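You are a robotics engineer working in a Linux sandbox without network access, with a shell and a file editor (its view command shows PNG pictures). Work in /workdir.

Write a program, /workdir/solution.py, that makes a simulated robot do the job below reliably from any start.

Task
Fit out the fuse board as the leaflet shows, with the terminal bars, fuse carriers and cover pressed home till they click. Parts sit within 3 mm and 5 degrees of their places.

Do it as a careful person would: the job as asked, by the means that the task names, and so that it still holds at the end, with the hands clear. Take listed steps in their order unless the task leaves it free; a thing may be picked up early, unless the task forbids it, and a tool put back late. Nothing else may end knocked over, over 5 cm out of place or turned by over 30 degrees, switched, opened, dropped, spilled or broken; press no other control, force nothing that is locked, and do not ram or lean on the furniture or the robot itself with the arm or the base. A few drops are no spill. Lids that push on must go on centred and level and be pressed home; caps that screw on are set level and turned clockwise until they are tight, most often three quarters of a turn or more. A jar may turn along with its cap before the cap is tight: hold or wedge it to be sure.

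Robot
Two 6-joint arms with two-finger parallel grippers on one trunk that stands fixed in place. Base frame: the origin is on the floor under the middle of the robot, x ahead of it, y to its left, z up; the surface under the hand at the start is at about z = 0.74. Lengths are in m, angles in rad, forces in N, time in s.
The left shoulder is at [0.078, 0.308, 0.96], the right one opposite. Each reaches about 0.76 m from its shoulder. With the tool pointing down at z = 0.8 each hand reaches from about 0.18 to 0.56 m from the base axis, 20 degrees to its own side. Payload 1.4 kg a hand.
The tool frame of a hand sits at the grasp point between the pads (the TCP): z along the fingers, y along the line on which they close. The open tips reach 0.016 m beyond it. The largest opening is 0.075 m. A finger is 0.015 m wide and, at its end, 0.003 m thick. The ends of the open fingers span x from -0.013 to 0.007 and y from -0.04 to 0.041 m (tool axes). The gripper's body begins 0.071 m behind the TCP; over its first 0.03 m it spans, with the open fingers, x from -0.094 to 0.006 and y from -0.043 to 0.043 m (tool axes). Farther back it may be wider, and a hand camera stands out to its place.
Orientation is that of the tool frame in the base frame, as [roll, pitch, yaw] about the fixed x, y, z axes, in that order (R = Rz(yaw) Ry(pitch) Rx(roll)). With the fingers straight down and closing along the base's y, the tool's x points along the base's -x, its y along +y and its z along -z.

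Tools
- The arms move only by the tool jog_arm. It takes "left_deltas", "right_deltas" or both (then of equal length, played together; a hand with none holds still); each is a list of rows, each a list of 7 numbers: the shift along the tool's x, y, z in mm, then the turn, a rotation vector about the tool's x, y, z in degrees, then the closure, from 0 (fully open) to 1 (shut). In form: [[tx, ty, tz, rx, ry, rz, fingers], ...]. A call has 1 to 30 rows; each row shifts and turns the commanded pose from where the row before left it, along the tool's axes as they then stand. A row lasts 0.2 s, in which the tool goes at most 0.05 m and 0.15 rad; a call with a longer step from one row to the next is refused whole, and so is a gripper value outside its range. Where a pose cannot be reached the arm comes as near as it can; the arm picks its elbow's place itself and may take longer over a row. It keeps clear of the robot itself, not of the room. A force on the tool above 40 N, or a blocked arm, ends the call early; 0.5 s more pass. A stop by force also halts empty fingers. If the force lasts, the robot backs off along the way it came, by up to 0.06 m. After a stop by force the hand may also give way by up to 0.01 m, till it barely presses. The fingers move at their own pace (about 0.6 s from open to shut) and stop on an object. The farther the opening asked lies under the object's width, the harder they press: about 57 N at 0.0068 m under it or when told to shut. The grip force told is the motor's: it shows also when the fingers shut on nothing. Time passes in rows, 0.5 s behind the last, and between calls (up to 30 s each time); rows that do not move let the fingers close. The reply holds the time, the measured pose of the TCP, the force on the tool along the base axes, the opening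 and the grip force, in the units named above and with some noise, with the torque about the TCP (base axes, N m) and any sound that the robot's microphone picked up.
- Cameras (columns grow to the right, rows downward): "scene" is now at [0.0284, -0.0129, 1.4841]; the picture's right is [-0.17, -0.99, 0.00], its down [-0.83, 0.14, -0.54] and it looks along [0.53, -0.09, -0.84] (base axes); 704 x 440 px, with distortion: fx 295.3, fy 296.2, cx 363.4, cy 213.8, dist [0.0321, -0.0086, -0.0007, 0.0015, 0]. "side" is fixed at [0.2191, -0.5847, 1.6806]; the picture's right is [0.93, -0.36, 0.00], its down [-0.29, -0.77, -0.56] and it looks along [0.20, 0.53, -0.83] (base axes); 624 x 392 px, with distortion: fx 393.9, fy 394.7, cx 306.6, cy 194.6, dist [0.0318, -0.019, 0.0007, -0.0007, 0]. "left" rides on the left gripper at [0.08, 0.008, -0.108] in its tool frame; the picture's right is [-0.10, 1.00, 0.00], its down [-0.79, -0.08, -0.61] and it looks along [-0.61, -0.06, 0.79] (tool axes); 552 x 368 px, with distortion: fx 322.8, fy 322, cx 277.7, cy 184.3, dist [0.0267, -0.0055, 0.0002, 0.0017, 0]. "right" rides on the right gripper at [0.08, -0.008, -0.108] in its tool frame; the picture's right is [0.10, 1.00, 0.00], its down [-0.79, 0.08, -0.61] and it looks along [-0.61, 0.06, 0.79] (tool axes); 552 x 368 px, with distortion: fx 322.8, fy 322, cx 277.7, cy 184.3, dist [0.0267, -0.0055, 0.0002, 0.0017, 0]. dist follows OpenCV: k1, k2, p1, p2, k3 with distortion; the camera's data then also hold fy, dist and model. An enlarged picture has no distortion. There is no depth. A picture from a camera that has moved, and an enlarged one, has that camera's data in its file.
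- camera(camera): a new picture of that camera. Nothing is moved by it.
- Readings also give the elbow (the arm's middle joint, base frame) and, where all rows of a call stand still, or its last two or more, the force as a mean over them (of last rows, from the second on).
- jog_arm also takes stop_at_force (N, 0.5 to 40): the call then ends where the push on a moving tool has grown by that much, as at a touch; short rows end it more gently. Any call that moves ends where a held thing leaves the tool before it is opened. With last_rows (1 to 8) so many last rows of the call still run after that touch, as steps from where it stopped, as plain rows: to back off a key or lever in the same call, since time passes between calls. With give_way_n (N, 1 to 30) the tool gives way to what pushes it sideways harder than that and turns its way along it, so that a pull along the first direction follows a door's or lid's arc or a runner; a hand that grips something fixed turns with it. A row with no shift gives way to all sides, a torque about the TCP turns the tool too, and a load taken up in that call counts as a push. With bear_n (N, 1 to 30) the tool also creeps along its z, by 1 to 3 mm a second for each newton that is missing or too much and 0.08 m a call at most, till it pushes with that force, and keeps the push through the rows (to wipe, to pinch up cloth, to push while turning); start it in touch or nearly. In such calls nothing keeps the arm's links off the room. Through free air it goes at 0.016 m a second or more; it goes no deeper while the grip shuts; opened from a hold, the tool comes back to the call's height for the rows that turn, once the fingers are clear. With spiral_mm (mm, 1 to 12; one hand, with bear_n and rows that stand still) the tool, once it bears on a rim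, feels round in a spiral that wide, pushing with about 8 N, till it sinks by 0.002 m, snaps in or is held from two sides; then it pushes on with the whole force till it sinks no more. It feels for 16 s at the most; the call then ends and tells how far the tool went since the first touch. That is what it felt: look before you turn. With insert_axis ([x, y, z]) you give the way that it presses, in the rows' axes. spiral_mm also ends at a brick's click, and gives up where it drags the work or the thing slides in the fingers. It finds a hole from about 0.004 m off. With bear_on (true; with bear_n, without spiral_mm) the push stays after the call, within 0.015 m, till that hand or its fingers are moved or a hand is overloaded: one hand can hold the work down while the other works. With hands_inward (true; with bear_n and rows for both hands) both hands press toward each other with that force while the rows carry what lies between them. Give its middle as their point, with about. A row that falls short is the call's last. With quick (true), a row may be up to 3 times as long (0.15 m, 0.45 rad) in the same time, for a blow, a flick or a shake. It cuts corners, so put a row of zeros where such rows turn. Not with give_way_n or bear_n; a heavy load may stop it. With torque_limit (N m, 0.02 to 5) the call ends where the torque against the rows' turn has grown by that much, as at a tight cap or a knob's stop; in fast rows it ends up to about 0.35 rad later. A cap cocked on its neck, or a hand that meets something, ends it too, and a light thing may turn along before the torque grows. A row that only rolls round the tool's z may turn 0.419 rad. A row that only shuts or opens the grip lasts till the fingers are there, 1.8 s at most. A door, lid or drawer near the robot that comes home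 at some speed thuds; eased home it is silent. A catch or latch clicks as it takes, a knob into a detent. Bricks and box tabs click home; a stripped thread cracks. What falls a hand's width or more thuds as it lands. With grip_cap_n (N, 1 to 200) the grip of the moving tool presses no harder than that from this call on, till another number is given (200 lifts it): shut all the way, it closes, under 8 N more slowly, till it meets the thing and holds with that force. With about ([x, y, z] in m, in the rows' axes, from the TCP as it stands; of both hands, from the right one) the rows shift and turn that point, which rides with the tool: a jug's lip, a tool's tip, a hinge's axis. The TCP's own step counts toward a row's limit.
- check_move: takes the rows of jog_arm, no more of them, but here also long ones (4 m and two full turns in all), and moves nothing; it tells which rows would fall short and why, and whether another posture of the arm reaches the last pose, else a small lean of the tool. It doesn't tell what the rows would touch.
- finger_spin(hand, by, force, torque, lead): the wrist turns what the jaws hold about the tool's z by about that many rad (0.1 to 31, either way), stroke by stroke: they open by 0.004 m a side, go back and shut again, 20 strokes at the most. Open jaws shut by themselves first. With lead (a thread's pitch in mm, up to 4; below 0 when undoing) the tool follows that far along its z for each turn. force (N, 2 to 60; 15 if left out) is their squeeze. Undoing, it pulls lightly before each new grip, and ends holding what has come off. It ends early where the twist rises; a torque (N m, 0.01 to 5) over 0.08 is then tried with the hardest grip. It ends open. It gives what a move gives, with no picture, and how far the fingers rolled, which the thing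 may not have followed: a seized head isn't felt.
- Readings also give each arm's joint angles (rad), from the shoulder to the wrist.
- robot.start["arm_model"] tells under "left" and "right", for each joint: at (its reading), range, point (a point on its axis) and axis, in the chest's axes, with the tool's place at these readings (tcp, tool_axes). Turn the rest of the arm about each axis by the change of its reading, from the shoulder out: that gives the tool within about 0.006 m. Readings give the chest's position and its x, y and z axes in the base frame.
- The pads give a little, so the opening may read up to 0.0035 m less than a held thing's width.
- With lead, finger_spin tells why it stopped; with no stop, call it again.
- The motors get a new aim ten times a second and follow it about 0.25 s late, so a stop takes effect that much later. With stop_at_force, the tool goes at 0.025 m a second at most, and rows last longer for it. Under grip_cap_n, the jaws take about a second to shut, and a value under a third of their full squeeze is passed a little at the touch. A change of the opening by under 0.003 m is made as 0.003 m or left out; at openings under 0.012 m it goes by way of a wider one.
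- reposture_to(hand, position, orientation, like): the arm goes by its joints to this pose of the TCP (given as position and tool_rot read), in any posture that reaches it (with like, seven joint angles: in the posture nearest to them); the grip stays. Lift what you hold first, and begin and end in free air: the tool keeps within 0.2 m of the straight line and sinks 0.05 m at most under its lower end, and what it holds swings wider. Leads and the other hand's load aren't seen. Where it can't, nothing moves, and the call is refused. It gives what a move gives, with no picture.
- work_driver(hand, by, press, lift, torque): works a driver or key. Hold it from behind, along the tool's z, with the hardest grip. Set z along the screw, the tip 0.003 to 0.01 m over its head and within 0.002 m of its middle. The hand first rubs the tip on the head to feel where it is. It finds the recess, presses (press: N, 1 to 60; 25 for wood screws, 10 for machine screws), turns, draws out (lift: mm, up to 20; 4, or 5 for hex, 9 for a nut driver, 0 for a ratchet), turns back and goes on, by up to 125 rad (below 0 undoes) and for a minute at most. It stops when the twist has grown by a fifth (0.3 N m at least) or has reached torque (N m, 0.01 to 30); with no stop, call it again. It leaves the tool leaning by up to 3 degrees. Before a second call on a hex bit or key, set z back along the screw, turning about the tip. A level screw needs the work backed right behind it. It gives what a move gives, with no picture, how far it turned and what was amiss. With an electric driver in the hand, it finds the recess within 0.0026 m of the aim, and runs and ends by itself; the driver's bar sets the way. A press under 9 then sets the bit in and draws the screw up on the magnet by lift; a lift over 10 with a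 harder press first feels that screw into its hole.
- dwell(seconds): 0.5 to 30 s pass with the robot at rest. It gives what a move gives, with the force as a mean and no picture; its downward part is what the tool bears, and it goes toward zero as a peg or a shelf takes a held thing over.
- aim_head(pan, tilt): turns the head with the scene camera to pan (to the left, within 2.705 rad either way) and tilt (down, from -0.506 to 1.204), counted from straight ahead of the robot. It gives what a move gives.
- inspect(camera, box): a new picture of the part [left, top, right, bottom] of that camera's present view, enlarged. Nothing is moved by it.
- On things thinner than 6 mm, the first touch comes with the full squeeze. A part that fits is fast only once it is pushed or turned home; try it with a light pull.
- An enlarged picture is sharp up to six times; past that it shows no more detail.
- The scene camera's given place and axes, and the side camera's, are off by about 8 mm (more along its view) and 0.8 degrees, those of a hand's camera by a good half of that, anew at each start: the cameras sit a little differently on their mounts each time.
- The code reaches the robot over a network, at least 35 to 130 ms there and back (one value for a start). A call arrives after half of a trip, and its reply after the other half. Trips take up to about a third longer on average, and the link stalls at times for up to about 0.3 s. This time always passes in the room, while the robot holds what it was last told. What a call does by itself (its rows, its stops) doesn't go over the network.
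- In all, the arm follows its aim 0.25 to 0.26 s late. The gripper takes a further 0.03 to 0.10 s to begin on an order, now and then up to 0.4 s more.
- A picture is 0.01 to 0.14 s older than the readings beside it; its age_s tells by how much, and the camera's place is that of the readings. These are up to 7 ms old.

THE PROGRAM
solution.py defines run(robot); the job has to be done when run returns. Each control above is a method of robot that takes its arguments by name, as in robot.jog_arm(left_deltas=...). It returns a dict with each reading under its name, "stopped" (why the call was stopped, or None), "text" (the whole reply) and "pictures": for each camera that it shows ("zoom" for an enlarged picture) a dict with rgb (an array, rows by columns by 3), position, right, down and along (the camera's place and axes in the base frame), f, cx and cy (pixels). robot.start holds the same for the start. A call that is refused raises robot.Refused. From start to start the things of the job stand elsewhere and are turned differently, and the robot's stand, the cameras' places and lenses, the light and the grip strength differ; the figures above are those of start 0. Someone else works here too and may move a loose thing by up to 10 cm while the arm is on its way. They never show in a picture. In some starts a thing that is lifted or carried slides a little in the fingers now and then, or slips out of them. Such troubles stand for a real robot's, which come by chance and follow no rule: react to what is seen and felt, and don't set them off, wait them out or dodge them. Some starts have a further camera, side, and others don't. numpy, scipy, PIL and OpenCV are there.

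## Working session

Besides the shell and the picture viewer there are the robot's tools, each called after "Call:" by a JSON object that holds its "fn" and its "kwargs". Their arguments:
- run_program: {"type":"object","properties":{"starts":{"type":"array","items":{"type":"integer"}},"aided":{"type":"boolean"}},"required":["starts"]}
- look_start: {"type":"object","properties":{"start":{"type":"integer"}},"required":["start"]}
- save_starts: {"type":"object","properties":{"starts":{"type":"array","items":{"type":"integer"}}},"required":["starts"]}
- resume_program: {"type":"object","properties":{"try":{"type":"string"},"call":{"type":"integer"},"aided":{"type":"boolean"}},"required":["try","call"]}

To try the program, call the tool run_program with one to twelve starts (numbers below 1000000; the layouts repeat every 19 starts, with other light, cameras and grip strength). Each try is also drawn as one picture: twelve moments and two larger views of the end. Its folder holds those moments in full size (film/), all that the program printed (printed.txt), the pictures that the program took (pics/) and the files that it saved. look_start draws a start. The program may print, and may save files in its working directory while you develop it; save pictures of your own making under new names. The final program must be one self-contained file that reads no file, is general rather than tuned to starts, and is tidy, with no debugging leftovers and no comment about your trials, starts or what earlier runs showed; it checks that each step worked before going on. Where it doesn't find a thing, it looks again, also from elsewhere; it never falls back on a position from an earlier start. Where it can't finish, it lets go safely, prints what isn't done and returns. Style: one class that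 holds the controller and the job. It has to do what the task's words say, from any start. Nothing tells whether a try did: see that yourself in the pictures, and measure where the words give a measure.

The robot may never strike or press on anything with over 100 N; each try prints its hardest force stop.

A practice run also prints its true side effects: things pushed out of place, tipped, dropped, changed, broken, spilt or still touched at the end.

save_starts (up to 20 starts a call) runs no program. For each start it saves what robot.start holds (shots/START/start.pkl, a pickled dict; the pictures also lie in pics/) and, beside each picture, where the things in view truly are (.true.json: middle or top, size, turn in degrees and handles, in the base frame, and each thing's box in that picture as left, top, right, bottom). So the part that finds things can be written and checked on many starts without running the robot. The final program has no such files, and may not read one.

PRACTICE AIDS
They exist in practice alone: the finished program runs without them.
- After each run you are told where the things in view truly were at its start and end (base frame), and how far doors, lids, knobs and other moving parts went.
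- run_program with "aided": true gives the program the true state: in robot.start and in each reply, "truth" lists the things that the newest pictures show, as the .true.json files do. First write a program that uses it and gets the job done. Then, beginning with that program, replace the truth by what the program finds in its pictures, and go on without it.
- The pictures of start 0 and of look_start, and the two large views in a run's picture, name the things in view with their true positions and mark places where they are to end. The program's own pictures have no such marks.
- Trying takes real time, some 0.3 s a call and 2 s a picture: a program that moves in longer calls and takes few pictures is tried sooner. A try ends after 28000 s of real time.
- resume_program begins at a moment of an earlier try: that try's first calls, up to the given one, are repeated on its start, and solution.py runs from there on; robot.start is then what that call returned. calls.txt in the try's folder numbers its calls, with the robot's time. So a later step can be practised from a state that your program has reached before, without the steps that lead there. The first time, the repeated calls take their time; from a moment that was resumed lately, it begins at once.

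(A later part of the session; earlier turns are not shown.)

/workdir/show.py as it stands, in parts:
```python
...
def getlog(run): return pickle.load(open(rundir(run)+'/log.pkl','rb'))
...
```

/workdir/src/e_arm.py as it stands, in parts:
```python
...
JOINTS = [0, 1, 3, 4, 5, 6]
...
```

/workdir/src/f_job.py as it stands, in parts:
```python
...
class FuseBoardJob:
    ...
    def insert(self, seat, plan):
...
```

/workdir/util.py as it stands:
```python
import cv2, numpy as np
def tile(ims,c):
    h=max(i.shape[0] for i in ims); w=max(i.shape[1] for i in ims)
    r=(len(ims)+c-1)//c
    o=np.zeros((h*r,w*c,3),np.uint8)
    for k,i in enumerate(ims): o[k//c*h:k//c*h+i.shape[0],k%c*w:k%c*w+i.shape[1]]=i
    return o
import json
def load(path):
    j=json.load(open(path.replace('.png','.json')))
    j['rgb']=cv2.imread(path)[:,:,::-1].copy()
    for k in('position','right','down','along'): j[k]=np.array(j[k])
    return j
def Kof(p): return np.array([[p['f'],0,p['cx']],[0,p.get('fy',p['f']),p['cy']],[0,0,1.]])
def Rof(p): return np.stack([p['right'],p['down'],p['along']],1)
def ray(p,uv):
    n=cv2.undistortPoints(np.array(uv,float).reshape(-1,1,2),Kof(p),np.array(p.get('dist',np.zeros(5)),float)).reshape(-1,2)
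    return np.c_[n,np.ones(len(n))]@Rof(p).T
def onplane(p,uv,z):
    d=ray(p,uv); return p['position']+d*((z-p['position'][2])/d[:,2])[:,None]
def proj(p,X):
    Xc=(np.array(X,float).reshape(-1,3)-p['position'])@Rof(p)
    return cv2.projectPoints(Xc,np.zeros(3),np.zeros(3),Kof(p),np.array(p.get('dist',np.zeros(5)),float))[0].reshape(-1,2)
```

Call:
{"fn": "run_program", "kwargs": {"starts": [20,21,22,23,24,25,26,27]}}

```text
start 20: the program ran to its end; ended at 414 s after 171 calls; force stops 9, the hardest at 40 N; side effects: none; picture: runs/026_start20/film.png
truly, at the start (base frame, m): green fuse shield middle [0.368, 0.201, 0.747], turned -81.0 degrees; red fuse shield middle [0.545, 0.349, 0.747], turned -90.0 degrees; white fuse shield middle [0.436, 0.297, 0.747], turned -83.0 degrees; blue fuse shield middle [0.409, 0.144, 0.747], turned -102.0 degrees; red fuse shield middle [0.674, 0.167, 0.747], turned -88.0 degrees; yellow fuse shield middle [0.352, 0.286, 0.747], turned -118.0 degrees; white fuse shield middle [0.559, 0.44, 0.747], turned -86.0 degrees; blue fuse shield middle [0.565, 0.251, 0.747], turned -94.0 degrees; green fuse carrier middle [0.43, -0.413, 0.767], turned -84.0 degrees; red fuse carrier middle [0.415, -0.257, 0.767], turned -84.0 degrees; white fuse carrier middle [0.5, -0.301, 0.767], turned -84.0 degrees; blue fuse carrier middle [0.425, -0.361, 0.767], turned -84.0 degrees; red fuse carrier middle [0.51, -0.405, 0.767], turned -84.0 degrees; yellow fuse carrier middle [0.495, -0.25, 0.767], turned -84.0 degrees; white fuse carrier middle [0.42, -0.309, 0.767], turned -84.0 degrees; blue fuse carrier middle [0.505, -0.353, 0.767], turned -84.0 degrees
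truly, at the end (base frame, m): green fuse shield middle [0.368, 0.201, 0.747], turned -81.0 degrees; red fuse shield middle [0.545, 0.349, 0.747], turned -90.0 degrees; white fuse shield middle [0.436, 0.297, 0.747], turned -83.0 degrees; blue fuse shield middle [0.409, 0.144, 0.747], turned -102.0 degrees; red fuse shield middle [0.674, 0.167, 0.747], turned -88.0 degrees; yellow fuse shield middle [0.352, 0.286, 0.747], turned -118.0 degrees; white fuse shield middle [0.559, 0.44, 0.747], turned -86.0 degrees; blue fuse shield middle [0.565, 0.251, 0.747], turned -94.0 degrees; green fuse carrier middle [0.43, -0.413, 0.767], turned -84.0 degrees; red fuse carrier middle [0.415, -0.257, 0.767], turned -84.0 degrees; white fuse carrier middle [0.5, -0.301, 0.767], turned -84.0 degrees; blue fuse carrier middle [0.425, -0.361, 0.767], turned -84.0 degrees; red fuse carrier middle [0.51, -0.405, 0.767], turned -84.0 degrees; yellow fuse carrier middle [0.495, -0.25, 0.767], turned -84.0 degrees; white fuse carrier middle [0.42, -0.309, 0.767], turned -84.0 degrees; blue fuse carrier middle [0.505, -0.353, 0.767], turned -84.0 degrees
terminal bar 1: the brass bar is not where it was
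terminal bar 1: the left arm was stopped: stopped in row 2 (left hand): the force on the tool passed its limit at 40 N (the readings are from after the stop); the commanded pose is now the measured one
terminal bar 1: the left arm was stopped: stopped in row 6 (left hand): the force on the tool passed its limit at 40 N (the readings are from after the stop); the commanded pose is now the measured one
terminal bar 1: the brass bar is not where it was
terminal bar 2: the left arm was stopped: stopped in row 1 (left hand): the force on the tool passed its limit at 40 N (the readings are from after the stop); the commanded pose is now the measured one
terminal bar 2: the left arm was stopped: stopped in row 7 (left hand): the force on the tool passed its limit at 40 N (the readings are from after the stop); the commanded pose is now the measured one
terminal bar 2: the left arm was stopped: stopped in row 2 (left hand): the force on the tool passed its limit at 40 N (the readings are from after the stop); the commanded pose is now the measured one
terminal bar 2: the left arm was stopped: stopped in row 6 (left hand): the force on the tool passed its limit at 40 N (the readings are from after the stop); the commanded pose is now the measured one
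terminal bar 2: the left arm was stopped: stopped in row 4 (left hand): the force on the tool passed its limit at 40 N (the readings are from after the stop); the commanded pose is now the measured one
terminal bar 2: the left arm was stopped: stopped in row 6 (left hand): the force on the tool passed its limit at 40 N (the readings are from after the stop); the commanded pose is now the measured one
Stopping: the terminal bar 2 could not be fitted.
Not done: terminal bar 2, green shield of way 1, red shield of way 2, white shield of way 3, blue shield of way 4, red shield of way 5, yellow shield of way 6, white shield of way 7, blue shield of way 8, green carrier of way 1, red carrier of way 2, white carrier of way 3, blue carrier of way 4, red carrier of way 5, yellow carrier of way 6, white carrier of way 7, blue carrier of way 8, cover.

start 21: the program ran to its end; ended at 16 s after 15 calls; force stops 0; side effects: none; picture: runs/026_start21/film.png
truly, at the start (base frame, m): green fuse shield middle [0.406, 0.278, 0.747], turned -82.0 degrees; red fuse shield middle [0.56, 0.331, 0.747], turned -93.0 degrees; white fuse shield middle [0.412, 0.402, 0.747], turned -92.0 degrees; blue fuse shield middle [0.402, 0.223, 0.747], turned -88.0 degrees; red fuse shield middle [0.5, 0.285, 0.747], turned -99.0 degrees; yellow fuse shield middle [0.378, 0.341, 0.747], turned -114.0 degrees; white fuse shield middle [0.54, 0.389, 0.747], turned -100.0 degrees; blue fuse shield middle [0.537, 0.22, 0.747], turned -88.0 degrees; green fuse carrier middle [0.388, -0.37, 0.767], turned -111.0 degrees; red fuse carrier middle [0.444, -0.224, 0.767], turned -111.0 degrees; white fuse carrier middle [0.5, -0.302, 0.767], turned -111.0 degrees; blue fuse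 carrier middle [0.407, -0.321, 0.767], turned -111.0 degrees; red fuse carrier middle [0.462, -0.399, 0.767], turned -111.0 degrees; yellow fuse carrier middle [0.519, -0.254, 0.767], turned -111.0 degrees; white fuse carrier middle [0.426, -0.273, 0.767], turned -111.0 degrees; blue fuse carrier middle [0.481, -0.35, 0.767], turned -111.0 degrees
truly, at the end (base frame, m): green fuse shield middle [0.406, 0.278, 0.747], turned -82.0 degrees; red fuse shield middle [0.56, 0.331, 0.747], turned -93.0 degrees; white fuse shield middle [0.412, 0.402, 0.747], turned -92.0 degrees; blue fuse shield middle [0.402, 0.223, 0.747], turned -88.0 degrees; red fuse shield middle [0.5, 0.285, 0.747], turned -99.0 degrees; yellow fuse shield middle [0.378, 0.341, 0.747], turned -114.0 degrees; white fuse shield middle [0.54, 0.389, 0.747], turned -100.0 degrees; blue fuse shield middle [0.537, 0.22, 0.747], turned -88.0 degrees; green fuse carrier middle [0.388, -0.37, 0.767], turned -111.0 degrees; red fuse carrier middle [0.444, -0.224, 0.767], turned -111.0 degrees; white fuse carrier middle [0.5, -0.302, 0.767], turned -111.0 degrees; blue fuse carrier middle [0.407, -0.321, 0.767], turned -111.0 degrees; red fuse carrier middle [0.462, -0.399, 0.767], turned -111.0 degrees; yellow fuse carrier middle [0.519, -0.254, 0.767], turned -111.0 degrees; white fuse carrier middle [0.426, -0.273, 0.767], turned -111.0 degrees; blue fuse carrier middle [0.481, -0.35, 0.767], turned -111.0 degrees
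Stopping: the right fingertips are not to be seen.
Not done: terminal bar 1, terminal bar 2, green shield of way 1, red shield of way 2, white shield of way 3, blue shield of way 4, red shield of way 5, yellow shield of way 6, white shield of way 7, blue shield of way 8, green carrier of way 1, red carrier of way 2, white carrier of way 3, blue carrier of way 4, red carrier of way 5, yellow carrier of way 6, white carrier of way 7, blue carrier of way 8, cover.

start 22: the program ran to its end; ended at 48 s after 23 calls; force stops 0; side effects: none; picture: runs/026_start22/film.png
truly, at the start (base frame, m): green fuse shield middle [0.391, 0.178, 0.747], turned -110.0 degrees; red fuse shield middle [0.48, 0.28, 0.747], turned -76.0 degrees; white fuse shield middle [0.456, 0.426, 0.747], turned -110.0 degrees; blue fuse shield middle [0.4, 0.233, 0.747], turned -93.0 degrees; red fuse shield middle [0.58, 0.292, 0.747], turned -75.0 degrees; yellow fuse shield middle [0.435, 0.346, 0.747], turned -66.0 degrees; white fuse shield middle [0.621, 0.382, 0.747], turned -122.0 degrees; blue fuse shield middle [0.579, 0.241, 0.747], turned -80.0 degrees; green fuse carrier middle [0.428, -0.414, 0.767], turned -72.0 degrees; red fuse carrier middle [0.379, -0.266, 0.767], turned -72.0 degrees; white fuse carrier middle [0.471, -0.29, 0.767], turned -72.0 degrees; blue fuse carrier middle [0.412, -0.365, 0.767], turned -72.0 degrees; red fuse carrier middle [0.504, -0.389, 0.767], turned -72.0 degrees; yellow fuse carrier middle [0.455, -0.241, 0.767], turned -72.0 degrees; white fuse carrier middle [0.396, -0.316, 0.767], turned -72.0 degrees; blue fuse carrier middle [0.488, -0.34, 0.767], turned -72.0 degrees
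truly, at the end (base frame, m): green fuse shield middle [0.391, 0.178, 0.747], turned -110.0 degrees; red fuse shield middle [0.48, 0.28, 0.747], turned -76.0 degrees; white fuse shield middle [0.456, 0.426, 0.747], turned -110.0 degrees; blue fuse shield middle [0.4, 0.233, 0.747], turned -93.0 degrees; red fuse shield middle [0.58, 0.292, 0.747], turned -75.0 degrees; yellow fuse shield middle [0.435, 0.346, 0.747], turned -66.0 degrees; white fuse shield middle [0.621, 0.382, 0.747], turned -122.0 degrees; blue fuse shield middle [0.579, 0.241, 0.747], turned -80.0 degrees; green fuse carrier middle [0.428, -0.414, 0.767], turned -72.0 degrees; red fuse carrier middle [0.379, -0.266, 0.767], turned -72.0 degrees; white fuse carrier middle [0.471, -0.29, 0.767], turned -72.0 degrees; blue fuse carrier middle [0.412, -0.365, 0.767], turned -72.0 degrees; red fuse carrier middle [0.504, -0.389, 0.767], turned -72.0 degrees; yellow fuse carrier middle [0.455, -0.241, 0.767], turned -72.0 degrees; white fuse carrier middle [0.396, -0.316, 0.767], turned -72.0 degrees; blue fuse carrier middle [0.488, -0.34, 0.767], turned -72.0 degrees
Stopping: the left arm cannot reach [527. 111. 860.].
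Not done: terminal bar 1, terminal bar 2, green shield of way 1, red shield of way 2, white shield of way 3, blue shield of way 4, red shield of way 5, yellow shield of way 6, white shield of way 7, blue shield of way 8, green carrier of way 1, red carrier of way 2, white carrier of way 3, blue carrier of way 4, red carrier of way 5, yellow carrier of way 6, white carrier of way 7, blue carrier of way 8, cover.

start 23: the program ran to its end; ended at 50 s after 25 calls; force stops 0; side effects: none; picture: runs/026_start23/film.png
truly, at the start (base frame, m): green fuse shield middle [0.397, 0.244, 0.747], turned -80.0 degrees; red fuse shield middle [0.591, 0.338, 0.747], turned -69.0 degrees; white fuse shield middle [0.396, 0.338, 0.747], turned -107.0 degrees; blue fuse shield middle [0.345, 0.158, 0.747], turned -62.0 degrees; red fuse shield middle [0.475, 0.255, 0.747], turned -88.0 degrees; yellow fuse shield middle [0.485, 0.298, 0.747], turned -91.0 degrees; white fuse shield middle [0.678, 0.357, 0.747], turned -72.0 degrees; blue fuse shield middle [0.439, 0.189, 0.747], turned -57.0 degrees; green fuse carrier middle [0.459, -0.413, 0.767], turned -92.0 degrees; red fuse carrier middle [0.464, -0.257, 0.767], turned -92.0 degrees; white fuse carrier middle [0.542, -0.312, 0.767], turned -92.0 degrees; blue fuse carrier middle [0.46, -0.361, 0.767], turned -92.0 degrees; red fuse carrier middle [0.538, -0.416, 0.767], turned -92.0 degrees; yellow fuse carrier middle [0.544, -0.26, 0.767], turned -92.0 degrees; white fuse carrier middle [0.462, -0.309, 0.767], turned -92.0 degrees; blue fuse carrier middle [0.54, -0.364, 0.767], turned -92.0 degrees
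truly, at the end (base frame, m): green fuse shield middle [0.397, 0.244, 0.747], turned -80.0 degrees; red fuse shield middle [0.591, 0.338, 0.747], turned -69.0 degrees; white fuse shield middle [0.396, 0.338, 0.747], turned -107.0 degrees; blue fuse shield middle [0.345, 0.158, 0.747], turned -62.0 degrees; red fuse shield middle [0.475, 0.255, 0.747], turned -88.0 degrees; yellow fuse shield middle [0.485, 0.298, 0.747], turned -91.0 degrees; white fuse shield middle [0.678, 0.357, 0.747], turned -72.0 degrees; blue fuse shield middle [0.439, 0.189, 0.747], turned -57.0 degrees; green fuse carrier middle [0.459, -0.413, 0.767], turned -92.0 degrees; red fuse carrier middle [0.464, -0.257, 0.767], turned -92.0 degrees; white fuse carrier middle [0.542, -0.312, 0.767], turned -92.0 degrees; blue fuse carrier middle [0.46, -0.361, 0.767], turned -92.0 degrees; red fuse carrier middle [0.538, -0.416, 0.767], turned -92.0 degrees; yellow fuse carrier middle [0.544, -0.26, 0.767], turned -92.0 degrees; white fuse carrier middle [0.462, -0.309, 0.767], turned -92.0 degrees; blue fuse carrier middle [0.54, -0.364, 0.767], turned -92.0 degrees
Stopping: the left arm cannot reach [521. 103. 860.].
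Not done: terminal bar 1, terminal bar 2, green shield of way 1, red shield of way 2, white shield of way 3, blue shield of way 4, red shield of way 5, yellow shield of way 6, white shield of way 7, blue shield of way 8, green carrier of way 1, red carrier of way 2, white carrier of way 3, blue carrier of way 4, red carrier of way 5, yellow carrier of way 6, white carrier of way 7, blue carrier of way 8, cover.

start 24: the program ran to its end; ended at 222 s after 101 calls; force stops 7, the hardest at 40 N; side effects: none; picture: runs/026_start24/film.png
truly, at the start (base frame, m): green fuse shield middle [0.36, 0.224, 0.747], turned -67.0 degrees; red fuse shield middle [0.466, 0.296, 0.747], turned -81.0 degrees; white fuse shield middle [0.478, 0.437, 0.747], turned -97.0 degrees; blue fuse shield middle [0.446, 0.242, 0.747], turned -82.0 degrees; red fuse shield middle [0.562, 0.322, 0.747], turned -85.0 degrees; yellow fuse shield middle [0.485, 0.383, 0.747], turned -82.0 degrees; white fuse shield middle [0.575, 0.416, 0.747], turned -89.0 degrees; blue fuse shield middle [0.537, 0.221, 0.747], turned -77.0 degrees; green fuse carrier middle [0.399, -0.423, 0.767], turned -88.0 degrees; red fuse carrier middle [0.392, -0.267, 0.767], turned -88.0 degrees; white fuse carrier middle [0.474, -0.316, 0.767], turned -88.0 degrees; blue fuse carrier middle [0.397, -0.371, 0.767], turned -88.0 degrees; red fuse carrier middle [0.479, -0.42, 0.767], turned -88.0 degrees; yellow fuse carrier middle [0.472, -0.264, 0.767], turned -88.0 degrees; white fuse carrier middle [0.394, -0.319, 0.767], turned -88.0 degrees; blue fuse carrier middle [0.477, -0.368, 0.767], turned -88.0 degrees
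truly, at the end (base frame, m): green fuse shield middle [0.36, 0.224, 0.747], turned -67.0 degrees; red fuse shield middle [0.466, 0.296, 0.747], turned -81.0 degrees; white fuse shield middle [0.478, 0.437, 0.747], turned -97.0 degrees; blue fuse shield middle [0.446, 0.242, 0.747], turned -82.0 degrees; red fuse shield middle [0.562, 0.322, 0.747], turned -85.0 degrees; yellow fuse shield middle [0.485, 0.383, 0.747], turned -82.0 degrees; white fuse shield middle [0.575, 0.416, 0.747], turned -89.0 degrees; blue fuse shield middle [0.537, 0.221, 0.747], turned -77.0 degrees; green fuse carrier middle [0.399, -0.423, 0.767], turned -88.0 degrees; red fuse carrier middle [0.392, -0.267, 0.767], turned -88.0 degrees; white fuse carrier middle [0.474, -0.316, 0.767], turned -88.0 degrees; blue fuse carrier middle [0.397, -0.371, 0.767], turned -88.0 degrees; red fuse carrier middle [0.479, -0.42, 0.767], turned -88.0 degrees; yellow fuse carrier middle [0.472, -0.264, 0.767], turned -88.0 degrees; white fuse carrier middle [0.394, -0.319, 0.767], turned -88.0 degrees; blue fuse carrier middle [0.477, -0.368, 0.767], turned -88.0 degrees
terminal bar 2: the left arm was stopped: stopped in row 3 (left hand): the force on the tool passed its limit at 40 N (the readings are from after the stop); the commanded pose is now the measured one
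terminal bar 2: the left arm was stopped: stopped in row 3 (left hand): the force on the tool passed its limit at 40 N (the readings are from after the stop); the commanded pose is now the measured one
terminal bar 2: the left arm was stopped: stopped in row 6 (left hand): the force on the tool passed its limit at 40 N (the readings are from after the stop); the commanded pose is now the measured one
terminal bar 2: the left arm was stopped: stopped in row 8 (left hand): the force on the tool passed its limit at 40 N (the readings are from after the stop); the commanded pose is now the measured one
terminal bar 2: the left arm was stopped: stopped in row 2 (left hand): the force on the tool passed its limit at 40 N (the readings are from after the stop); the commanded pose is now the measured one
terminal bar 2: the left arm was stopped: stopped in row 2 (left hand): the force on the tool passed its limit at 40 N (the readings are from after the stop); the commanded pose is now the measured one
Stopping: the terminal bar 2 could not be fitted.
Not done: terminal bar 2, green shield of way 1, red shield of way 2, white shield of way 3, blue shield of way 4, red shield of way 5, yellow shield of way 6, white shield of way 7, blue shield of way 8, green carrier of way 1, red carrier of way 2, white carrier of way 3, blue carrier of way 4, red carrier of way 5, yellow carrier of way 6, white carrier of way 7, blue carrier of way 8, cover.

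start 25: the program ran to its end; ended at 16 s after 15 calls; force stops 0; side effects: none; picture: runs/026_start25/film.png
truly, at the start (base frame, m): green fuse shield middle [0.388, 0.202, 0.747], turned -64.0 degrees; red fuse shield middle [0.604, 0.342, 0.747], turned -94.0 degrees; white fuse shield middle [0.474, 0.411, 0.747], turned -91.0 degrees; blue fuse shield middle [0.483, 0.258, 0.747], turned -69.0 degrees; red fuse shield middle [0.561, 0.282, 0.747], turned -96.0 degrees; yellow fuse shield middle [0.372, 0.31, 0.747], turned -76.0 degrees; white fuse shield middle [0.556, 0.42, 0.747], turned -106.0 degrees; blue fuse shield middle [0.588, 0.229, 0.747], turned -77.0 degrees; green fuse carrier middle [0.526, -0.442, 0.767], turned -60.0 degrees; red fuse carrier middle [0.448, -0.307, 0.767], turned -60.0 degrees; white fuse carrier middle [0.543, -0.312, 0.767], turned -60.0 degrees; blue fuse carrier middle [0.5, -0.397, 0.767], turned -60.0 degrees; red fuse carrier middle [0.595, -0.402, 0.767], turned -60.0 degrees; yellow fuse carrier middle [0.517, -0.267, 0.767], turned -60.0 degrees; white fuse carrier middle [0.474, -0.352, 0.767], turned -60.0 degrees; blue fuse carrier middle [0.569, -0.357, 0.767], turned -60.0 degrees
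truly, at the end (base frame, m): green fuse shield middle [0.388, 0.202, 0.747], turned -64.0 degrees; red fuse shield middle [0.604, 0.342, 0.747], turned -94.0 degrees; white fuse shield middle [0.474, 0.411, 0.747], turned -91.0 degrees; blue fuse shield middle [0.483, 0.258, 0.747], turned -69.0 degrees; red fuse shield middle [0.561, 0.282, 0.747], turned -96.0 degrees; yellow fuse shield middle [0.372, 0.31, 0.747], turned -76.0 degrees; white fuse shield middle [0.556, 0.42, 0.747], turned -106.0 degrees; blue fuse shield middle [0.588, 0.229, 0.747], turned -77.0 degrees; green fuse carrier middle [0.526, -0.442, 0.767], turned -60.0 degrees; red fuse carrier middle [0.448, -0.307, 0.767], turned -60.0 degrees; white fuse carrier middle [0.543, -0.312, 0.767], turned -60.0 degrees; blue fuse carrier middle [0.5, -0.397, 0.767], turned -60.0 degrees; red fuse carrier middle [0.595, -0.402, 0.767], turned -60.0 degrees; yellow fuse carrier middle [0.517, -0.267, 0.767], turned -60.0 degrees; white fuse carrier middle [0.474, -0.352, 0.767], turned -60.0 degrees; blue fuse carrier middle [0.569, -0.357, 0.767], turned -60.0 degrees
Stopping: the right fingertips are not to be seen.
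Not done: terminal bar 1, terminal bar 2, green shield of way 1, red shield of way 2, white shield of way 3, blue shield of way 4, red shield of way 5, yellow shield of way 6, white shield of way 7, blue shield of way 8, green carrier of way 1, red carrier of way 2, white carrier of way 3, blue carrier of way 4, red carrier of way 5, yellow carrier of way 6, white carrier of way 7, blue carrier of way 8, cover.

start 26: the program ran to its end; ended at 274 s after 83 calls; force stops 2, the hardest at 40 N; side effects: none; picture: runs/026_start26/film.png
truly, at the start (base frame, m): green fuse shield middle [0.4, 0.253, 0.747], turned -104.0 degrees; red fuse shield middle [0.544, 0.335, 0.747], turned -82.0 degrees; white fuse shield middle [0.536, 0.441, 0.747], turned -111.0 degrees; blue fuse shield middle [0.475, 0.239, 0.747], turned -112.0 degrees; red fuse shield middle [0.553, 0.288, 0.747], turned -90.0 degrees; yellow fuse shield middle [0.391, 0.349, 0.747], turned -72.0 degrees; white fuse shield middle [0.471, 0.369, 0.747], turned -70.0 degrees; blue fuse shield middle [0.559, 0.237, 0.747], turned -90.0 degrees; green fuse carrier middle [0.462, -0.404, 0.767], turned -76.0 degrees; red fuse carrier middle [0.426, -0.252, 0.767], turned -76.0 degrees; white fuse carrier middle [0.516, -0.284, 0.767], turned -76.0 degrees; blue fuse carrier middle [0.45, -0.353, 0.767], turned -76.0 degrees; red fuse carrier middle [0.54, -0.385, 0.767], turned -76.0 degrees; yellow fuse carrier middle [0.503, -0.233, 0.767], turned -76.0 degrees; white fuse carrier middle [0.438, -0.303, 0.767], turned -76.0 degrees; blue fuse carrier middle [0.528, -0.334, 0.767], turned -76.0 degrees
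truly, at the end (base frame, m): green fuse shield middle [0.4, 0.253, 0.747], turned -104.0 degrees; red fuse shield middle [0.544, 0.335, 0.747], turned -82.0 degrees; white fuse shield middle [0.536, 0.441, 0.747], turned -111.0 degrees; blue fuse shield middle [0.475, 0.239, 0.747], turned -112.0 degrees; red fuse shield middle [0.553, 0.288, 0.747], turned -90.0 degrees; yellow fuse shield middle [0.391, 0.349, 0.747], turned -72.0 degrees; white fuse shield middle [0.471, 0.369, 0.747], turned -70.0 degrees; blue fuse shield middle [0.559, 0.237, 0.747], turned -90.0 degrees; green fuse carrier middle [0.462, -0.404, 0.767], turned -76.0 degrees; red fuse carrier middle [0.426, -0.252, 0.767], turned -76.0 degrees; white fuse carrier middle [0.516, -0.284, 0.767], turned -76.0 degrees; blue fuse carrier middle [0.45, -0.353, 0.767], turned -76.0 degrees; red fuse carrier middle [0.54, -0.385, 0.767], turned -76.0 degrees; yellow fuse carrier middle [0.503, -0.233, 0.767], turned -76.0 degrees; white fuse carrier middle [0.438, -0.303, 0.767], turned -76.0 degrees; blue fuse carrier middle [0.528, -0.334, 0.767], turned -76.0 degrees
terminal bar 1: the right arm cannot reach [ 705. -189.  786.]
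terminal bar 1: the right arm cannot reach [ 702. -189.  783.]
terminal bar 1: the right arm cannot reach [ 711. -188.  792.]
terminal bar 1: the right arm was stopped: stopped in row 2 (right hand): the force on the tool passed its limit at 40 N (the readings are from after the stop); the commanded pose is now the measured one
terminal bar 1: the right arm was stopped: stopped in row 3 (right hand): the force on the tool passed its limit at 40 N (the readings are from after the stop); the commanded pose is now the measured one
terminal bar 1: the right arm cannot reach [ 703. -188.  785.]
Stopping: the terminal bar 1 could not be fitted.
Not done: terminal bar 1, terminal bar 2, green shield of way 1, red shield of way 2, white shield of way 3, blue shield of way 4, red shield of way 5, yellow shield of way 6, white shield of way 7, blue shield of way 8, green carrier of way 1, red carrier of way 2, white carrier of way 3, blue carrier of way 4, red carrier of way 5, yellow carrier of way 6, white carrier of way 7, blue carrier of way 8, cover.

start 27: the program ran to its end; ended at 48 s after 21 calls; force stops 0; side effects: none; picture: runs/026_start27/film.png
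truly, at the start (base frame, m): green fuse shield middle [0.393, 0.3, 0.747], turned -81.0 degrees; red fuse shield middle [0.553, 0.339, 0.747], turned -87.0 degrees; white fuse shield middle [0.408, 0.395, 0.747], turned -75.0 degrees; blue fuse shield middle [0.403, 0.117, 0.747], turned -92.0 degrees; red fuse shield middle [0.479, 0.255, 0.747], turned -76.0 degrees; yellow fuse shield middle [0.48, 0.38, 0.747], turned -94.0 degrees; white fuse shield middle [0.541, 0.427, 0.747], turned -105.0 degrees; blue fuse shield middle [0.553, 0.235, 0.747], turned -103.0 degrees; green fuse carrier middle [0.488, -0.386, 0.767], turned -85.0 degrees; red fuse carrier middle [0.476, -0.231, 0.767], turned -85.0 degrees; white fuse carrier middle [0.56, -0.276, 0.767], turned -85.0 degrees; blue fuse carrier middle [0.484, -0.334, 0.767], turned -85.0 degrees; red fuse carrier middle [0.568, -0.38, 0.767], turned -85.0 degrees; yellow fuse carrier middle [0.555, -0.224, 0.767], turned -85.0 degrees; white fuse carrier middle [0.48, -0.282, 0.767], turned -85.0 degrees; blue fuse carrier middle [0.564, -0.328, 0.767], turned -85.0 degrees
truly, at the end (base frame, m): green fuse shield middle [0.393, 0.3, 0.747], turned -81.0 degrees; red fuse shield middle [0.553, 0.339, 0.747], turned -87.0 degrees; white fuse shield middle [0.408, 0.395, 0.747], turned -75.0 degrees; blue fuse shield middle [0.403, 0.117, 0.747], turned -92.0 degrees; red fuse shield middle [0.479, 0.255, 0.747], turned -76.0 degrees; yellow fuse shield middle [0.48, 0.38, 0.747], turned -94.0 degrees; white fuse shield middle [0.541, 0.427, 0.747], turned -105.0 degrees; blue fuse shield middle [0.553, 0.235, 0.747], turned -103.0 degrees; green fuse carrier middle [0.488, -0.386, 0.767], turned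 -85.0 degrees; red fuse carrier middle [0.476, -0.231, 0.767], turned -85.0 degrees; white fuse carrier middle [0.56, -0.276, 0.767], turned -85.0 degrees; blue fuse carrier middle [0.484, -0.334, 0.767], turned -85.0 degrees; red fuse carrier middle [0.568, -0.38, 0.767], turned -85.0 degrees; yellow fuse carrier middle [0.555, -0.224, 0.767], turned -85.0 degrees; white fuse carrier middle [0.48, -0.282, 0.767], turned -85.0 degrees; blue fuse carrier middle [0.564, -0.328, 0.767], turned -85.0 degrees
Stopping: the left arm cannot reach [517.  89. 860.].
Not done: terminal bar 1, terminal bar 2, green shield of way 1, red shield of way 2, white shield of way 3, blue shield of way 4, red shield of way 5, yellow shield of way 6, white shield of way 7, blue shield of way 8, green carrier of way 1, red carrier of way 2, white carrier of way 3, blue carrier of way 4, red carrier of way 5, yellow carrier of way 6, white carrier of way 7, blue carrier of way 8, cover.
```

```bash
cd /workdir; cat > n.sh <<'EOF'
#!/bin/bash
# n.sh RUN [from-call] [to-call] : notes without tracebacks (RUN may be 026_start20)
grep -v "^ *File\|^    \+[^ 0-9]\|^Trace" $(ls -d runs/$1* | head -1)/notes.txt | awk -v f=${2:-0} -v t=${3:-99999} '($1+0>=f && $1+0<=t) || $1+0==0' | sed 's/; the commanded pose is now the measured one//; s/(the readings are from after the stop)//; s/the force on the tool passed its limit/FORCE/' | cut -c1-170
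EOF
./n.sh 026_start24 | grep -v "MISHAP" | head -90; for s in 21 25; do ./n.sh 026_start$s; done
```

```text
   5     4 eye [1.4 -5.7 1.4 0.1 0.0 -0.1] 0.05
  11    11 eye [5.4 0.3 -6.6 -0.2 0.0 0.3] 0.12
  18    15 survey 19 of 19
  20    39 board 0.90 0.76 [-12.8 13.9 1.3 -3.1 1.6 3.9] [0.3 0.4 0.5 0.1 0.2 0.0]
  22    42 board 0.79 0.69 [-1.7 1.3 4.0 -0.3 0.0 0.2] [0.2 0.4 0.2 0.1 0.1 0.1]
  24    48 board 0.92 0.81 [1.9 -0.5 -1.5 -0.4 -0.7 0.1] [0.4 0.3 0.2 0.2 0.2 0.1]
  28    63 board 0.88 0.67 [-15.2 6.8 -5.1 -0.6 -1.8 -0.5] [0.3 0.5 0.4 0.1 0.1 0.1]
  30    66 board 0.84 0.70 [-0.3 -1.1 0.3 0.0 -0.1 0.1] [0.1 0.4 0.2 0.1 0.1 0.1]
  32    72 board 0.85 0.86 [1.6 1.9 -0.6 -0.0 -0.5 0.0] [0.2 0.3 0.2 0.2 0.1 0.1]
  33    74 checkpoint
  33    74 == relay [604.4 -300.4] right 15 24.00 45.57 [405.0 -120.0] 0.00
  36    98 loose 0.71 1.00 [0.3 1.9 0.1 0.1 0.0 0.0]
  37   100   settle [-1.9 1.6 -3.4]
  38   102   settle [-1.8 1.4 -3.6]
  39   104   settle [1.8 0.4 3.1]
  40   104 loose 0.68 1.00 [-0.5 0.8 -0.1 0.2 0.0 -0.0]
  41   108   settle [-0.4 0.4 0.1]
  42   109 gripped [-0.4 0.4 0.1] 9.10
  44   111 held 0.57 1.00 [0.1 -1.1 0.7 -0.2 0.1 -0.1]
  48   120   settle [0.6 0.5 1.6]
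  50   124 bear 2 (0, 0) [4.3 1.6 0.1] [0.5 1.4 2.0] [0.1 -0.1 -0.0] False
  51   125 eased [1.2 0.5 1.9]
  53   129 == terminal bar 1 left 40 24.00 25.00
  60   149 loose 0.61 0.66 [-1.2 -1.8 1.2 0.2 -0.0 -1.0]
  61   152   settle [3.4 0.9 2.9]
  62   153   settle [0.8 0.4 1.2]
  63   153 loose 0.56 0.88 [0.3 -1.3 1.4 0.1 -0.0 0.1]
  64   157   settle [1.4 -0.0 3.2]
  65   158   settle [0.2 0.5 1.4]
  66   160 gripped [0.2 0.5 1.4] 8.90
  68   162 held 0.65 1.00 [0.2 0.6 -0.2 -0.2 -0.0 -0.2]
  72   171   settle [0.1 0.7 1.3]
  73   171 held 0.40 0.62 [0.0 0.8 0.5 0.9 -0.0 0.1]
  73   171 board 0.72 0.80 [-0.2 -6.7 0.6 0.5 0.2 -0.4] [0.1 0.1 0.2 0.1 0.1 0.1]
  74   173   settle [-0.0 -0.8 0.8]
  75   173 held 0.40 0.54 [-0.0 -0.5 0.2 -0.0 0.0 -0.0]
  75   173 board 0.65 0.79 [1.1 -3.8 -0.4 -0.1 0.1 -0.1] [0.1 0.1 0.3 0.1 0.1 0.1]
  75   173 off [3.8 -0.7 13.6 0.2 -0.1 -0.0]
  76   176   settle [-0.4 0.3 -0.5]
  78   181 TEXT heard: snap
  78   181 bear 4 (0, 0) [-4.6 1.2 1.9] [0.6 0.1 -0.8] [-0.1 0.1 0.1] True
  79   182 eased [1.0 -0.1 -1.2]
  82   186 checkpoint
  82   186 == relay [690.0 -213.4] right 48 34.00 112.48 [405.0 -120.0] 45.00
  83   199 TEXT stopped in row 3 (left hand): FORCE at 40 N 
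  88   206 TEXT stopped in row 3 (left hand): FORCE at 40 N 
  90   209 TEXT stopped in row 6 (left hand): FORCE at 40 N 
  92   212 TEXT stopped in row 8 (left hand): FORCE at 40 N 
  95   216 TEXT stopped in row 2 (left hand): FORCE at 40 N 
  98   219 TEXT stopped in row 2 (left hand): FORCE at 40 N 
 100   221 TEXT stopped in row 3 (left hand): FORCE at 40 N 
 101   222 cpu 56.31 MB 350.66
   3     2 eye [0.2 -8.8 0.1 0.1 0.0 -0.1] 0.10
  15    16 cpu 0.54 MB 116.18
   3     2 eye [0.4 2.7 -0.0 -0.0 0.0 0.0] 0.01
  15    16 cpu 0.57 MB 116.02
```

```bash
cd /workdir && ./n.sh 026_start26 | grep -v "settle" | head -60;  ./n.sh 026_start20 | grep -v "settle\|MISHAP.*FORCE" | head -90
```

```text
   5     4 eye [-4.2 0.3 2.1 0.1 -0.0 -0.2] 0.04
   9     9 eye [-1.3 -3.3 -1.2 -0.0 -0.0 0.0] 0.02
  16    13 survey 19 of 19
  18    36 board 0.89 0.77 [-5.5 10.3 -4.9 -0.2 -0.2 -0.7] [0.2 0.4 0.3 0.1 0.1 0.0]
  20    39 board 0.81 0.66 [-0.6 1.4 1.7 -0.0 0.1 0.1] [0.1 0.3 0.2 0.1 0.1 0.1]
  22    45 board 0.92 0.81 [2.4 -0.5 -0.8 -0.6 -0.4 0.2] [0.4 0.3 0.2 0.2 0.2 0.1]
  27    61 board 0.90 0.77 [-6.0 0.6 -3.3 1.0 1.3 -0.2] [0.2 0.3 0.4 0.1 0.1 0.0]
  29    64 board 0.82 0.62 [-0.8 0.0 2.9 0.0 0.0 0.1] [0.1 0.4 0.2 0.1 0.1 0.1]
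  31    70 board 0.83 0.80 [1.9 -0.0 -0.3 0.3 -0.9 -0.1] [0.3 0.3 0.2 0.2 0.2 0.1]
  32    71 checkpoint
  32    71 == relay [700.1 -190.8] right 25 24.00 103.97 [405.0 -120.0] 0.00
  35    93 loose 0.79 0.83 [8.8 -4.2 5.6 -0.2 -0.2 -0.1]
  35    93 MISHAP the right arm cannot reach [ 705. -189.  786.]
  42   105 survey 19 of 19
  43   121 checkpoint
  43   121 == relay [700.1 -190.8] right 25 24.00 93.95 [405.0 -120.0] 0.00
  47   148 loose 0.78 0.92 [6.6 -3.2 2.9 0.1 0.0 0.1]
  47   148 MISHAP the right arm cannot reach [ 702. -189.  783.]
  54   160 survey 19 of 19
  55   176 checkpoint
  55   176 == relay [700.1 -190.8] right 25 24.00 93.98 [405.0 -120.0] 0.00
  59   200 loose 0.78 0.71 [15.2 -6.9 12.2 -0.4 -0.7 0.0]
  59   200 MISHAP the right arm cannot reach [ 711. -188.  792.]
  63   206 TEXT stopped in row 2 (right hand): FORCE at 40 N 
  64   207 MISHAP the right arm was stopped: stopped in row 2 (right hand): FORCE at 40 N 
  66   210 TEXT stopped in row 3 (right hand): FORCE at 40 N 
  67   211 MISHAP the right arm was stopped: stopped in row 3 (right hand): FORCE at 40 N 
  75   223 survey 19 of 19
  76   239 checkpoint
  76   239 == relay [700.1 -190.8] right 25 24.00 94.02 [405.0 -120.0] 0.00
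  80   264 loose 0.76 0.76 [7.9 -2.9 4.4 -0.1 -0.1 0.0]
  80   264 MISHAP the right arm cannot reach [ 703. -188.  785.]
  83   274 cpu 128.85 MB 350.69
   5     4 eye [4.1 -2.1 1.8 0.1 0.0 -0.1] 0.04
  11    11 eye [-3.2 -1.7 -4.8 -0.3 -0.0 0.5] 0.13
  18    15 survey 18 of 19
  20    39 board 0.92 0.77 [-9.0 10.9 -1.1 -0.6 2.9 -0.6] [0.2 0.3 0.4 0.1 0.1 0.0]
  22    42 board 0.82 0.68 [-1.5 1.2 3.8 -0.4 -0.0 0.4] [0.2 0.4 0.2 0.2 0.1 0.1]
  24    48 board 0.92 0.81 [1.5 0.2 -0.5 -0.0 -0.4 0.1] [0.4 0.4 0.2 0.2 0.2 0.1]
  29    64 board 0.91 0.73 [-12.6 3.5 -7.0 -1.3 -2.3 0.4] [0.2 0.4 0.4 0.1 0.1 0.0]
  31    67 board 0.82 0.61 [1.0 -2.5 1.1 0.0 0.1 0.0] [0.1 0.4 0.3 0.1 0.1 0.1]
  33    73 board 0.84 0.81 [1.1 1.1 0.5 0.2 -0.3 -0.2] [0.2 0.3 0.2 0.2 0.1 0.1]
  34    74 checkpoint
  34    74 == relay [652.7 -229.5] right 15 24.00 73.72 [405.0 -120.0] 0.00
  38   101 loose 0.71 0.68 [2.7 4.0 -1.5 0.4 0.0 0.3]
  40   104 loose 0.69 0.59 [-0.6 0.2 0.5 0.1 0.0 -0.2]
  43   110 gripped [0.1 1.0 -0.5] 9.10
  45   113 held 0.65 0.65 [0.1 -1.8 -2.1 -0.4 0.8 0.3]
  51   127 bear 2 (0, 0) [-0.3 0.1 2.4] [0.7 -0.0 2.1] [-0.0 -0.1 0.1] False
  52   127 eased [0.6 0.5 2.2]
  54   131 == terminal bar 1 left 40 24.00 25.00
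  61   151 loose 0.14 0.00 [0.0 0.0 0.0 0.0 -0.0 -0.0]
  61   151 MISHAP the brass bar is not where it was
  68   164 survey 18 of 19
  69   180 checkpoint
  69   180 == terminal bar 1 left 40 24.00 15.00
  73   193 loose 0.63 0.78 [-1.3 -0.1 0.4 -0.1 0.0 -0.4]
  75   196 loose 0.58 0.95 [-1.4 -1.5 1.9 0.2 -0.0 -0.1]
  78   202 gripped [0.7 -0.8 1.8] 8.90
  80   204 held 0.65 1.00 [0.3 -0.5 -0.3 0.5 0.3 0.3]
  86   217 held 0.26 0.40 [0.0 0.3 0.6 0.1 0.0 0.1]
  86   217 board 0.78 0.78 [0.1 -7.4 -0.3 0.1 0.5 0.0] [0.1 0.1 0.2 0.1 0.1 0.1]
  89   223 TEXT stopped in row 2 (left hand): FORCE at 40 N 
  91   225 TEXT stopped in row 6 (left hand): FORCE at 40 N 
  99   243 bear 2 (0, 0) [0.2 1.6 1.9] [-0.7 -0.7 1.4] [-0.0 -0.0 -0.1] False
 100   244 eased [0.1 -0.6 2.0]
 110   262 survey 18 of 19
 111   277 checkpoint
 111   277 == terminal bar 1 left 44 24.00 17.00
 115   290 loose 0.58 0.56 [-8.7 5.9 0.7 0.2 0.3 -0.7]
 117   293 loose 0.54 0.41 [1.0 -0.5 0.9 0.1 -0.0 -1.1]
 117   293 MISHAP the brass bar is not where it was
 125   308 survey 18 of 19
 126   324 checkpoint
 126   324 == terminal bar 1 left 44 24.00 17.00
 130   337 loose 0.55 0.56 [-8.4 -3.8 2.2 -0.2 0.2 -0.4]
 133   341 loose 0.61 0.95 [0.0 0.8 -0.1 0.1 0.1 -0.1]
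 135   346 gripped [0.8 -0.1 1.7] 9.10
 137   348 held 0.65 1.00 [0.3 -0.6 0.3 0.3 0.4 0.1]
 143   361 held 0.53 0.76 [-0.3 -0.1 -0.3 -1.1 -0.1 -0.3]
 143   361 board 0.77 0.78 [0.4 -3.0 0.4 -0.0 0.1 -0.0] [0.1 0.1 0.3 0.1 0.1 0.1]
 147   367 held 0.36 0.71 [-0.1 -0.5 0.2 -0.2 -0.0 -0.1]
 147   367 board 0.56 0.70 [-0.2 1.6 0.2 -0.1 -0.1 -0.0] [0.1 0.1 0.3 0.1 0.1 0.1]
 147   367 off [-0.8 -0.4 11.0 -0.4 -0.1 -0.0]
 149   373 TEXT heard: snap
 149   373 bear 4 (0, 0) [5.4 -1.9 3.5] [-1.9 -0.1 -2.2] [0.3 0.1 -0.2] True
 150   374 eased [-1.3 0.0 -0.9]
 153   379 checkpoint
 153   379 == drag [793.4 -254.2] right [-135.0 -1.2 -0.0]
 155   393 TEXT stopped in row 1 (left hand): FORCE at 40 N 
 157   396 TEXT stopped in row 7 (left hand): FORCE at 40 N 
 162   402 TEXT stopped in row 2 (left hand): FORCE at 40 N 
 164   406 TEXT stopped in row 6 (left hand): FORCE at 40 N 
 166   408 TEXT stopped in row 4 (left hand): FORCE at 40 N 
 168   410 TEXT stopped in row 6 (left hand): FORCE at 40 N 
 170   413 TEXT stopped in row 3 (left hand): FORCE at 40 N 
 171   414 cpu 109.00 MB 352.93
```

```bash
cd /workdir && cat > tmp/calls.py <<'EOF'
import sys; sys.path.insert(0,'/workdir')
from show import *
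np.set_printoptions(precision=0,suppress=True,linewidth=220)
L=getlog(sys.argv[1]); arm=sys.argv[2]
for n,name,k,r in L.calls:
    if int(sys.argv[3])<=n<=int(sys.argv[4]):
        rows=k.get(arm+'_deltas')
        print(n,name[:4],len(rows) if rows else '-',np.array(r[arm+'_position'])*1000,'q',np.degrees(r[arm+'_joint angles'])[JOINTS],'F',np.array(r[arm+'_ft_force']),'op',round(r[arm+'_opening']*1000,1),(r['stopped'] or '')[:18], np.array(rows[0][:6]) if rows else '')
EOF
python3 tmp/calls.py 026_start24 left 68 101; python3 tmp/calls.py 026_start26 right 56 70;  python3 tmp/calls.py 026_start20 left 84 94
```

```text
69 jog_ 2 [ 377. -125.  843.] q [ 47.  42.  86.  18.  62. -32.] F [-1.  1. -3.] op 8.9  [-14.  -1. -17.   0.   1.  -0.]
70 jog_ 18 [587.  94. 842.] q [ 14.  67.  37.  61.  50. -68.] F [-13.   2.  -2.] op 8.9  [ 0. -0.  0. -0. -0.  0.]
71 jog_ 1 [587.  93. 830.] q [ 14.  67.  39.  58.  50. -68.] F [12. -2. -2.] op 8.9  [ 8. -0.  9. -0. -0.  0.]
72 jog_ 6 [590.  92. 832.] q [ 14.  67.  38.  58.  50. -68.] F [ 0. -0. -0.] op 8.9  [-1.  2.  1. -0. -0.  0.]
74 jog_ 6 [595.  92. 827.] q [ 14.  70.  34.  60.  50. -69.] F [-3.  1. -1.] op 8.9  [ 4.  6.  3. -1.  1.  0.]
76 jog_ 6 [597.  92. 826.] q [ 14.  71.  32.  60.  50. -68.] F [-13.   2.  -1.] op 8.9  [-1.  2.  1.  0. -0.  0.]
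77 jog_ 12 [600.  90. 821.] q [ 14.  71.  33.  58.  50. -68.] F [ 5. -0.  2.] op 8.9  [ 1. -0.  1. -0. -0.  0.]
78 jog_ 5 [598.  91. 812.] q [ 14.  72.  34.  58.  50. -68.] F [-5.  1.  2.] op 8.9  [ 7. -4.  4.  1.  1. -1.]
79 jog_ 2 [599.  91. 812.] q [ 14.  73.  32.  59.  50. -68.] F [ 2. -0.  1.] op 8.9  [-7.  4. -5. -1. -1.  1.]
80 jog_ 3 [597.  93. 808.] q [ 14.  72.  34.  58.  50. -68.] F [ 4. -1. -1.] op 15.8  [0. 0. 0. 0. 0. 0.]
81 jog_ 8 [596.  93. 835.] q [ 14.  72.  28.  64.  50. -68.] F [-4.  1. -0.] op 15.8  [-2.  0. -3.  0. -0.  0.]
82 jog_ 1 [596.  93. 835.] q [ 14.  72.  28.  64.  50. -68.] F [-3.  1. -0.] op 15.8  [0. 0. 0. 0. 0. 0.]
83 jog_ 3 [566.  99. 824.] q [ 14.  72.  29.  70.  50. -67.] F [-2.  2.  1.] op 15.6 stopped in row 3 ( [ -9.  -3. -12.   0.   0.  -1.]
84 repo - [564. 100. 819.] q [ 14.  72.  31.  70.  50. -67.] F [10. -1. -2.] op 15.8  
85 jog_ 7 [566. 100. 844.] q [ 14.  70.  28.  72.  50. -67.] F [ 4. -0. -0.] op 15.8  [-3. -2. -4.  0.  0.  0.]
86 jog_ 3 [560. 101. 845.] q [ 14.  70.  29.  73.  50. -67.] F [ 8. -2. -1.] op 15.8  [-0.  0.  0.  0. -0.  0.]
87 jog_ 3 [566.  99. 849.] q [ 14.  70.  28.  72.  50. -67.] F [ 4. -1.  0.] op 15.8  [-0.  0.  0.  0. -0.  0.]
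88 jog_ 3 [579.  98. 855.] q [ 13.  69.  29.  69.  50. -67.] F [11. -2. -0.] op 15.8 stopped in row 3 ( [-10.  -0. -11.  -1.  -0.   0.]
89 repo - [575.  99. 846.] q [ 13.  70.  29.  69.  50. -67.] F [11. -2. -1.] op 15.8  
90 jog_ 6 [568. 100. 844.] q [ 13.  70.  29.  71.  50. -67.] F [-9.  1. -4.] op 15.8 stopped in row 6 ( [-3. -2. -4.  0.  0. -0.]
91 repo - [571.  98. 850.] q [ 13.  69.  30.  70.  50. -67.] F [0. 1. 1.] op 15.8  
92 jog_ 8 [571.  99. 857.] q [ 13.  69.  29.  71.  50. -67.] F [11. -2. -0.] op 15.8 stopped in row 8 ( [-4. -1. -4. -0. -0.  0.]
93 repo - [570.  99. 848.] q [ 13.  69.  30.  70.  50. -67.] F [-1.  0. -1.] op 15.8  
94 jog_ 6 [577.  96. 866.] q [ 14.  68.  29.  70.  50. -66.] F [-34.   6.  -9.] op 15.8  [-3. -2. -4.  0.  0. -0.]
95 jog_ 3 [569.  97. 857.] q [ 14.  67.  32.  69.  50. -66.] F [8. 0. 1.] op 15.8 stopped in row 2 ( [ 0. -0. -0. -0.  0.  0.]
96 repo - [568.  98. 842.] q [ 14.  69.  31.  69.  50. -66.] F [12. -2. -1.] op 15.8  
97 jog_ 5 [568.  98. 875.] q [ 14.  67.  29.  72.  50. -66.] F [-9.  2. -2.] op 15.8  [-3. -2. -4.  0.  0. -0.]
98 jog_ 2 [574.  97. 869.] q [ 14.  67.  30.  70.  50. -65.] F [-4.  1. -3.] op 15.8 stopped in row 2 ( [-14.  -2. -16.  -1.  -0.   0.]
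99 repo - [574.  98. 865.] q [ 13.  67.  30.  70.  50. -65.] F [ 3. -1.  2.] op 15.8  
100 jog_ 3 [583.  96. 880.] q [ 13.  67.  28.  69.  50. -64.] F [11. -3.  1.] op 15.8 stopped in row 3 ( [-7. -4. -9.  0.  0. -1.]
101 repo - [578.  97. 873.] q [ 13.  67.  28.  70.  50. -64.] F [ 2. -0. -1.] op 15.8  
56 jog_ 30 [ 610. -193.  869.] q [ 12.  44.  74.  31. 106.  70.] F [-10.  -3.   0.] op 24.5  [-1. -0.  1.  0.  0. -0.]
57 jog_ 10 [ 683. -195.  858.] q [ 10.  73.  21.  55. 105.  69.] F [-8. -1.  1.] op 24.5  [-4. 10.  6.  0.  0. -0.]
58 jog_ 3 [ 688. -194.  802.] q [ 10.  78.  23.  49. 105.  69.] F [ 3.  1. -1.] op 24.5  [ 4. -0. 14. -1. -0.  0.]
60 jog_ 7 [ 679. -195.  827.] q [ 10.  75.  24.  53. 105.  68.] F [-17.  -3.  -1.] op 24.5  [-1.  0. -5.  0.  0.  0.]
61 jog_ 3 [ 676. -194.  817.] q [ 10.  76.  25.  53. 105.  69.] F [-25.  -6.  -2.] op 24.5  [ 0. -0. -0.  0.  0.  0.]
62 jog_ 3 [ 678. -195.  818.] q [ 10.  76.  23.  53. 105.  69.] F [ 0.  0. -2.] op 24.5  [ 0. -0. -0.  0.  0.  0.]
63 jog_ 2 [ 641. -202.  809.] q [ 10.  76.  23.  63. 105.  69.] F [ 9.  0. -1.] op 24.5 stopped in row 2 ( [ -2.  -6. -14.   2.   1.  -1.]
64 repo - [ 638. -204.  808.] q [ 10.  75.  25.  62. 105.  69.] F [-7. -1. -1.] op 24.5  
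65 jog_ 7 [ 615. -206.  808.] q [ 10.  74.  25.  68. 105.  69.] F [-14.  -2.  -5.] op 24.5  [-2. -0. -6.  0.  0.  0.]
66 jog_ 3 [ 610. -208.  798.] q [ 10.  76.  24.  70. 105.  69.] F [ 8.  1. -1.] op 24.5 stopped in row 3 ( [-0.  0. -0.  0. -0.  0.]
67 repo - [ 613. -207.  806.] q [ 10.  76.  22.  70. 105.  69.] F [-10.  -2.   0.] op 24.5  
68 jog_ 9 [ 602. -207.  829.] q [ 10.  71.  28.  71. 105.  69.] F [-9. -2. -1.] op 24.5  [-1. -0. -5. -0. -0.  0.]
69 jog_ 3 [ 604. -207.  834.] q [ 10.  70.  28.  71. 105.  69.] F [-3. -0. -1.] op 24.5  [ 0.  0. -0.  0. -0.  0.]
70 jog_ 3 [ 602. -209.  857.] q [ 10.  70.  22.  76. 105.  68.] F [-9. -2. -5.] op 24.5  [ -2.  -4. -12.   1.   0.  -0.]
84 jog_ 6 [589.  87. 822.] q [ 15.  70.  34.  61.  53. -71.] F [ 6. -1. -2.] op 8.9  [-1.  2.  1. -0. -0.  0.]
85 jog_ 6 [593.  86. 830.] q [ 15.  69.  33.  61.  53. -71.] F [-6.  2. -1.] op 8.9  [-0.  0. -1.  0. -0. -0.]
87 jog_ 6 [596.  86. 824.] q [ 15.  74.  27.  64.  52. -71.] F [ 8. -3. -2.] op 8.9  [ 3.  6.  4. -0. -0.  0.]
88 jog_ 6 [595.  87. 822.] q [ 15.  73.  29.  63.  52. -71.] F [-30.   6.  -2.] op 9.1  [0. 0. 0. 0. 0. 0.]
89 jog_ 6 [589.  89. 813.] q [ 15.  73.  30.  64.  52. -71.] F [10. -1. -2.] op 9.1 stopped in row 2 ( [0. 1. 0. 0. 0. 0.]
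90 repo - [587.  89. 809.] q [ 15.  74.  30.  64.  52. -71.] F [ 9. -2. -1.] op 9.1  
91 jog_ 6 [587.  88. 824.] q [ 15.  73.  27.  67.  51. -72.] F [2. 0. 0.] op 9.1 stopped in row 6 ( [-3.  0. -4.  0. -0.  0.]
92 repo - [585.  89. 817.] q [ 15.  74.  28.  66.  51. -71.] F [-1.  1.  0.] op 9.1  
93 jog_ 6 [581.  89. 834.] q [ 15.  72.  27.  69.  51. -71.] F [-10.   3.  -1.] op 9.1  [-3. -1. -4.  0. -0.  0.]
94 jog_ 1 [566.  94. 824.] q [ 15.  72.  30.  70.  52. -71.] F [-33.   7.  -5.] op 9.1  [-2. -3. -4.  1.  0. -1.]
```

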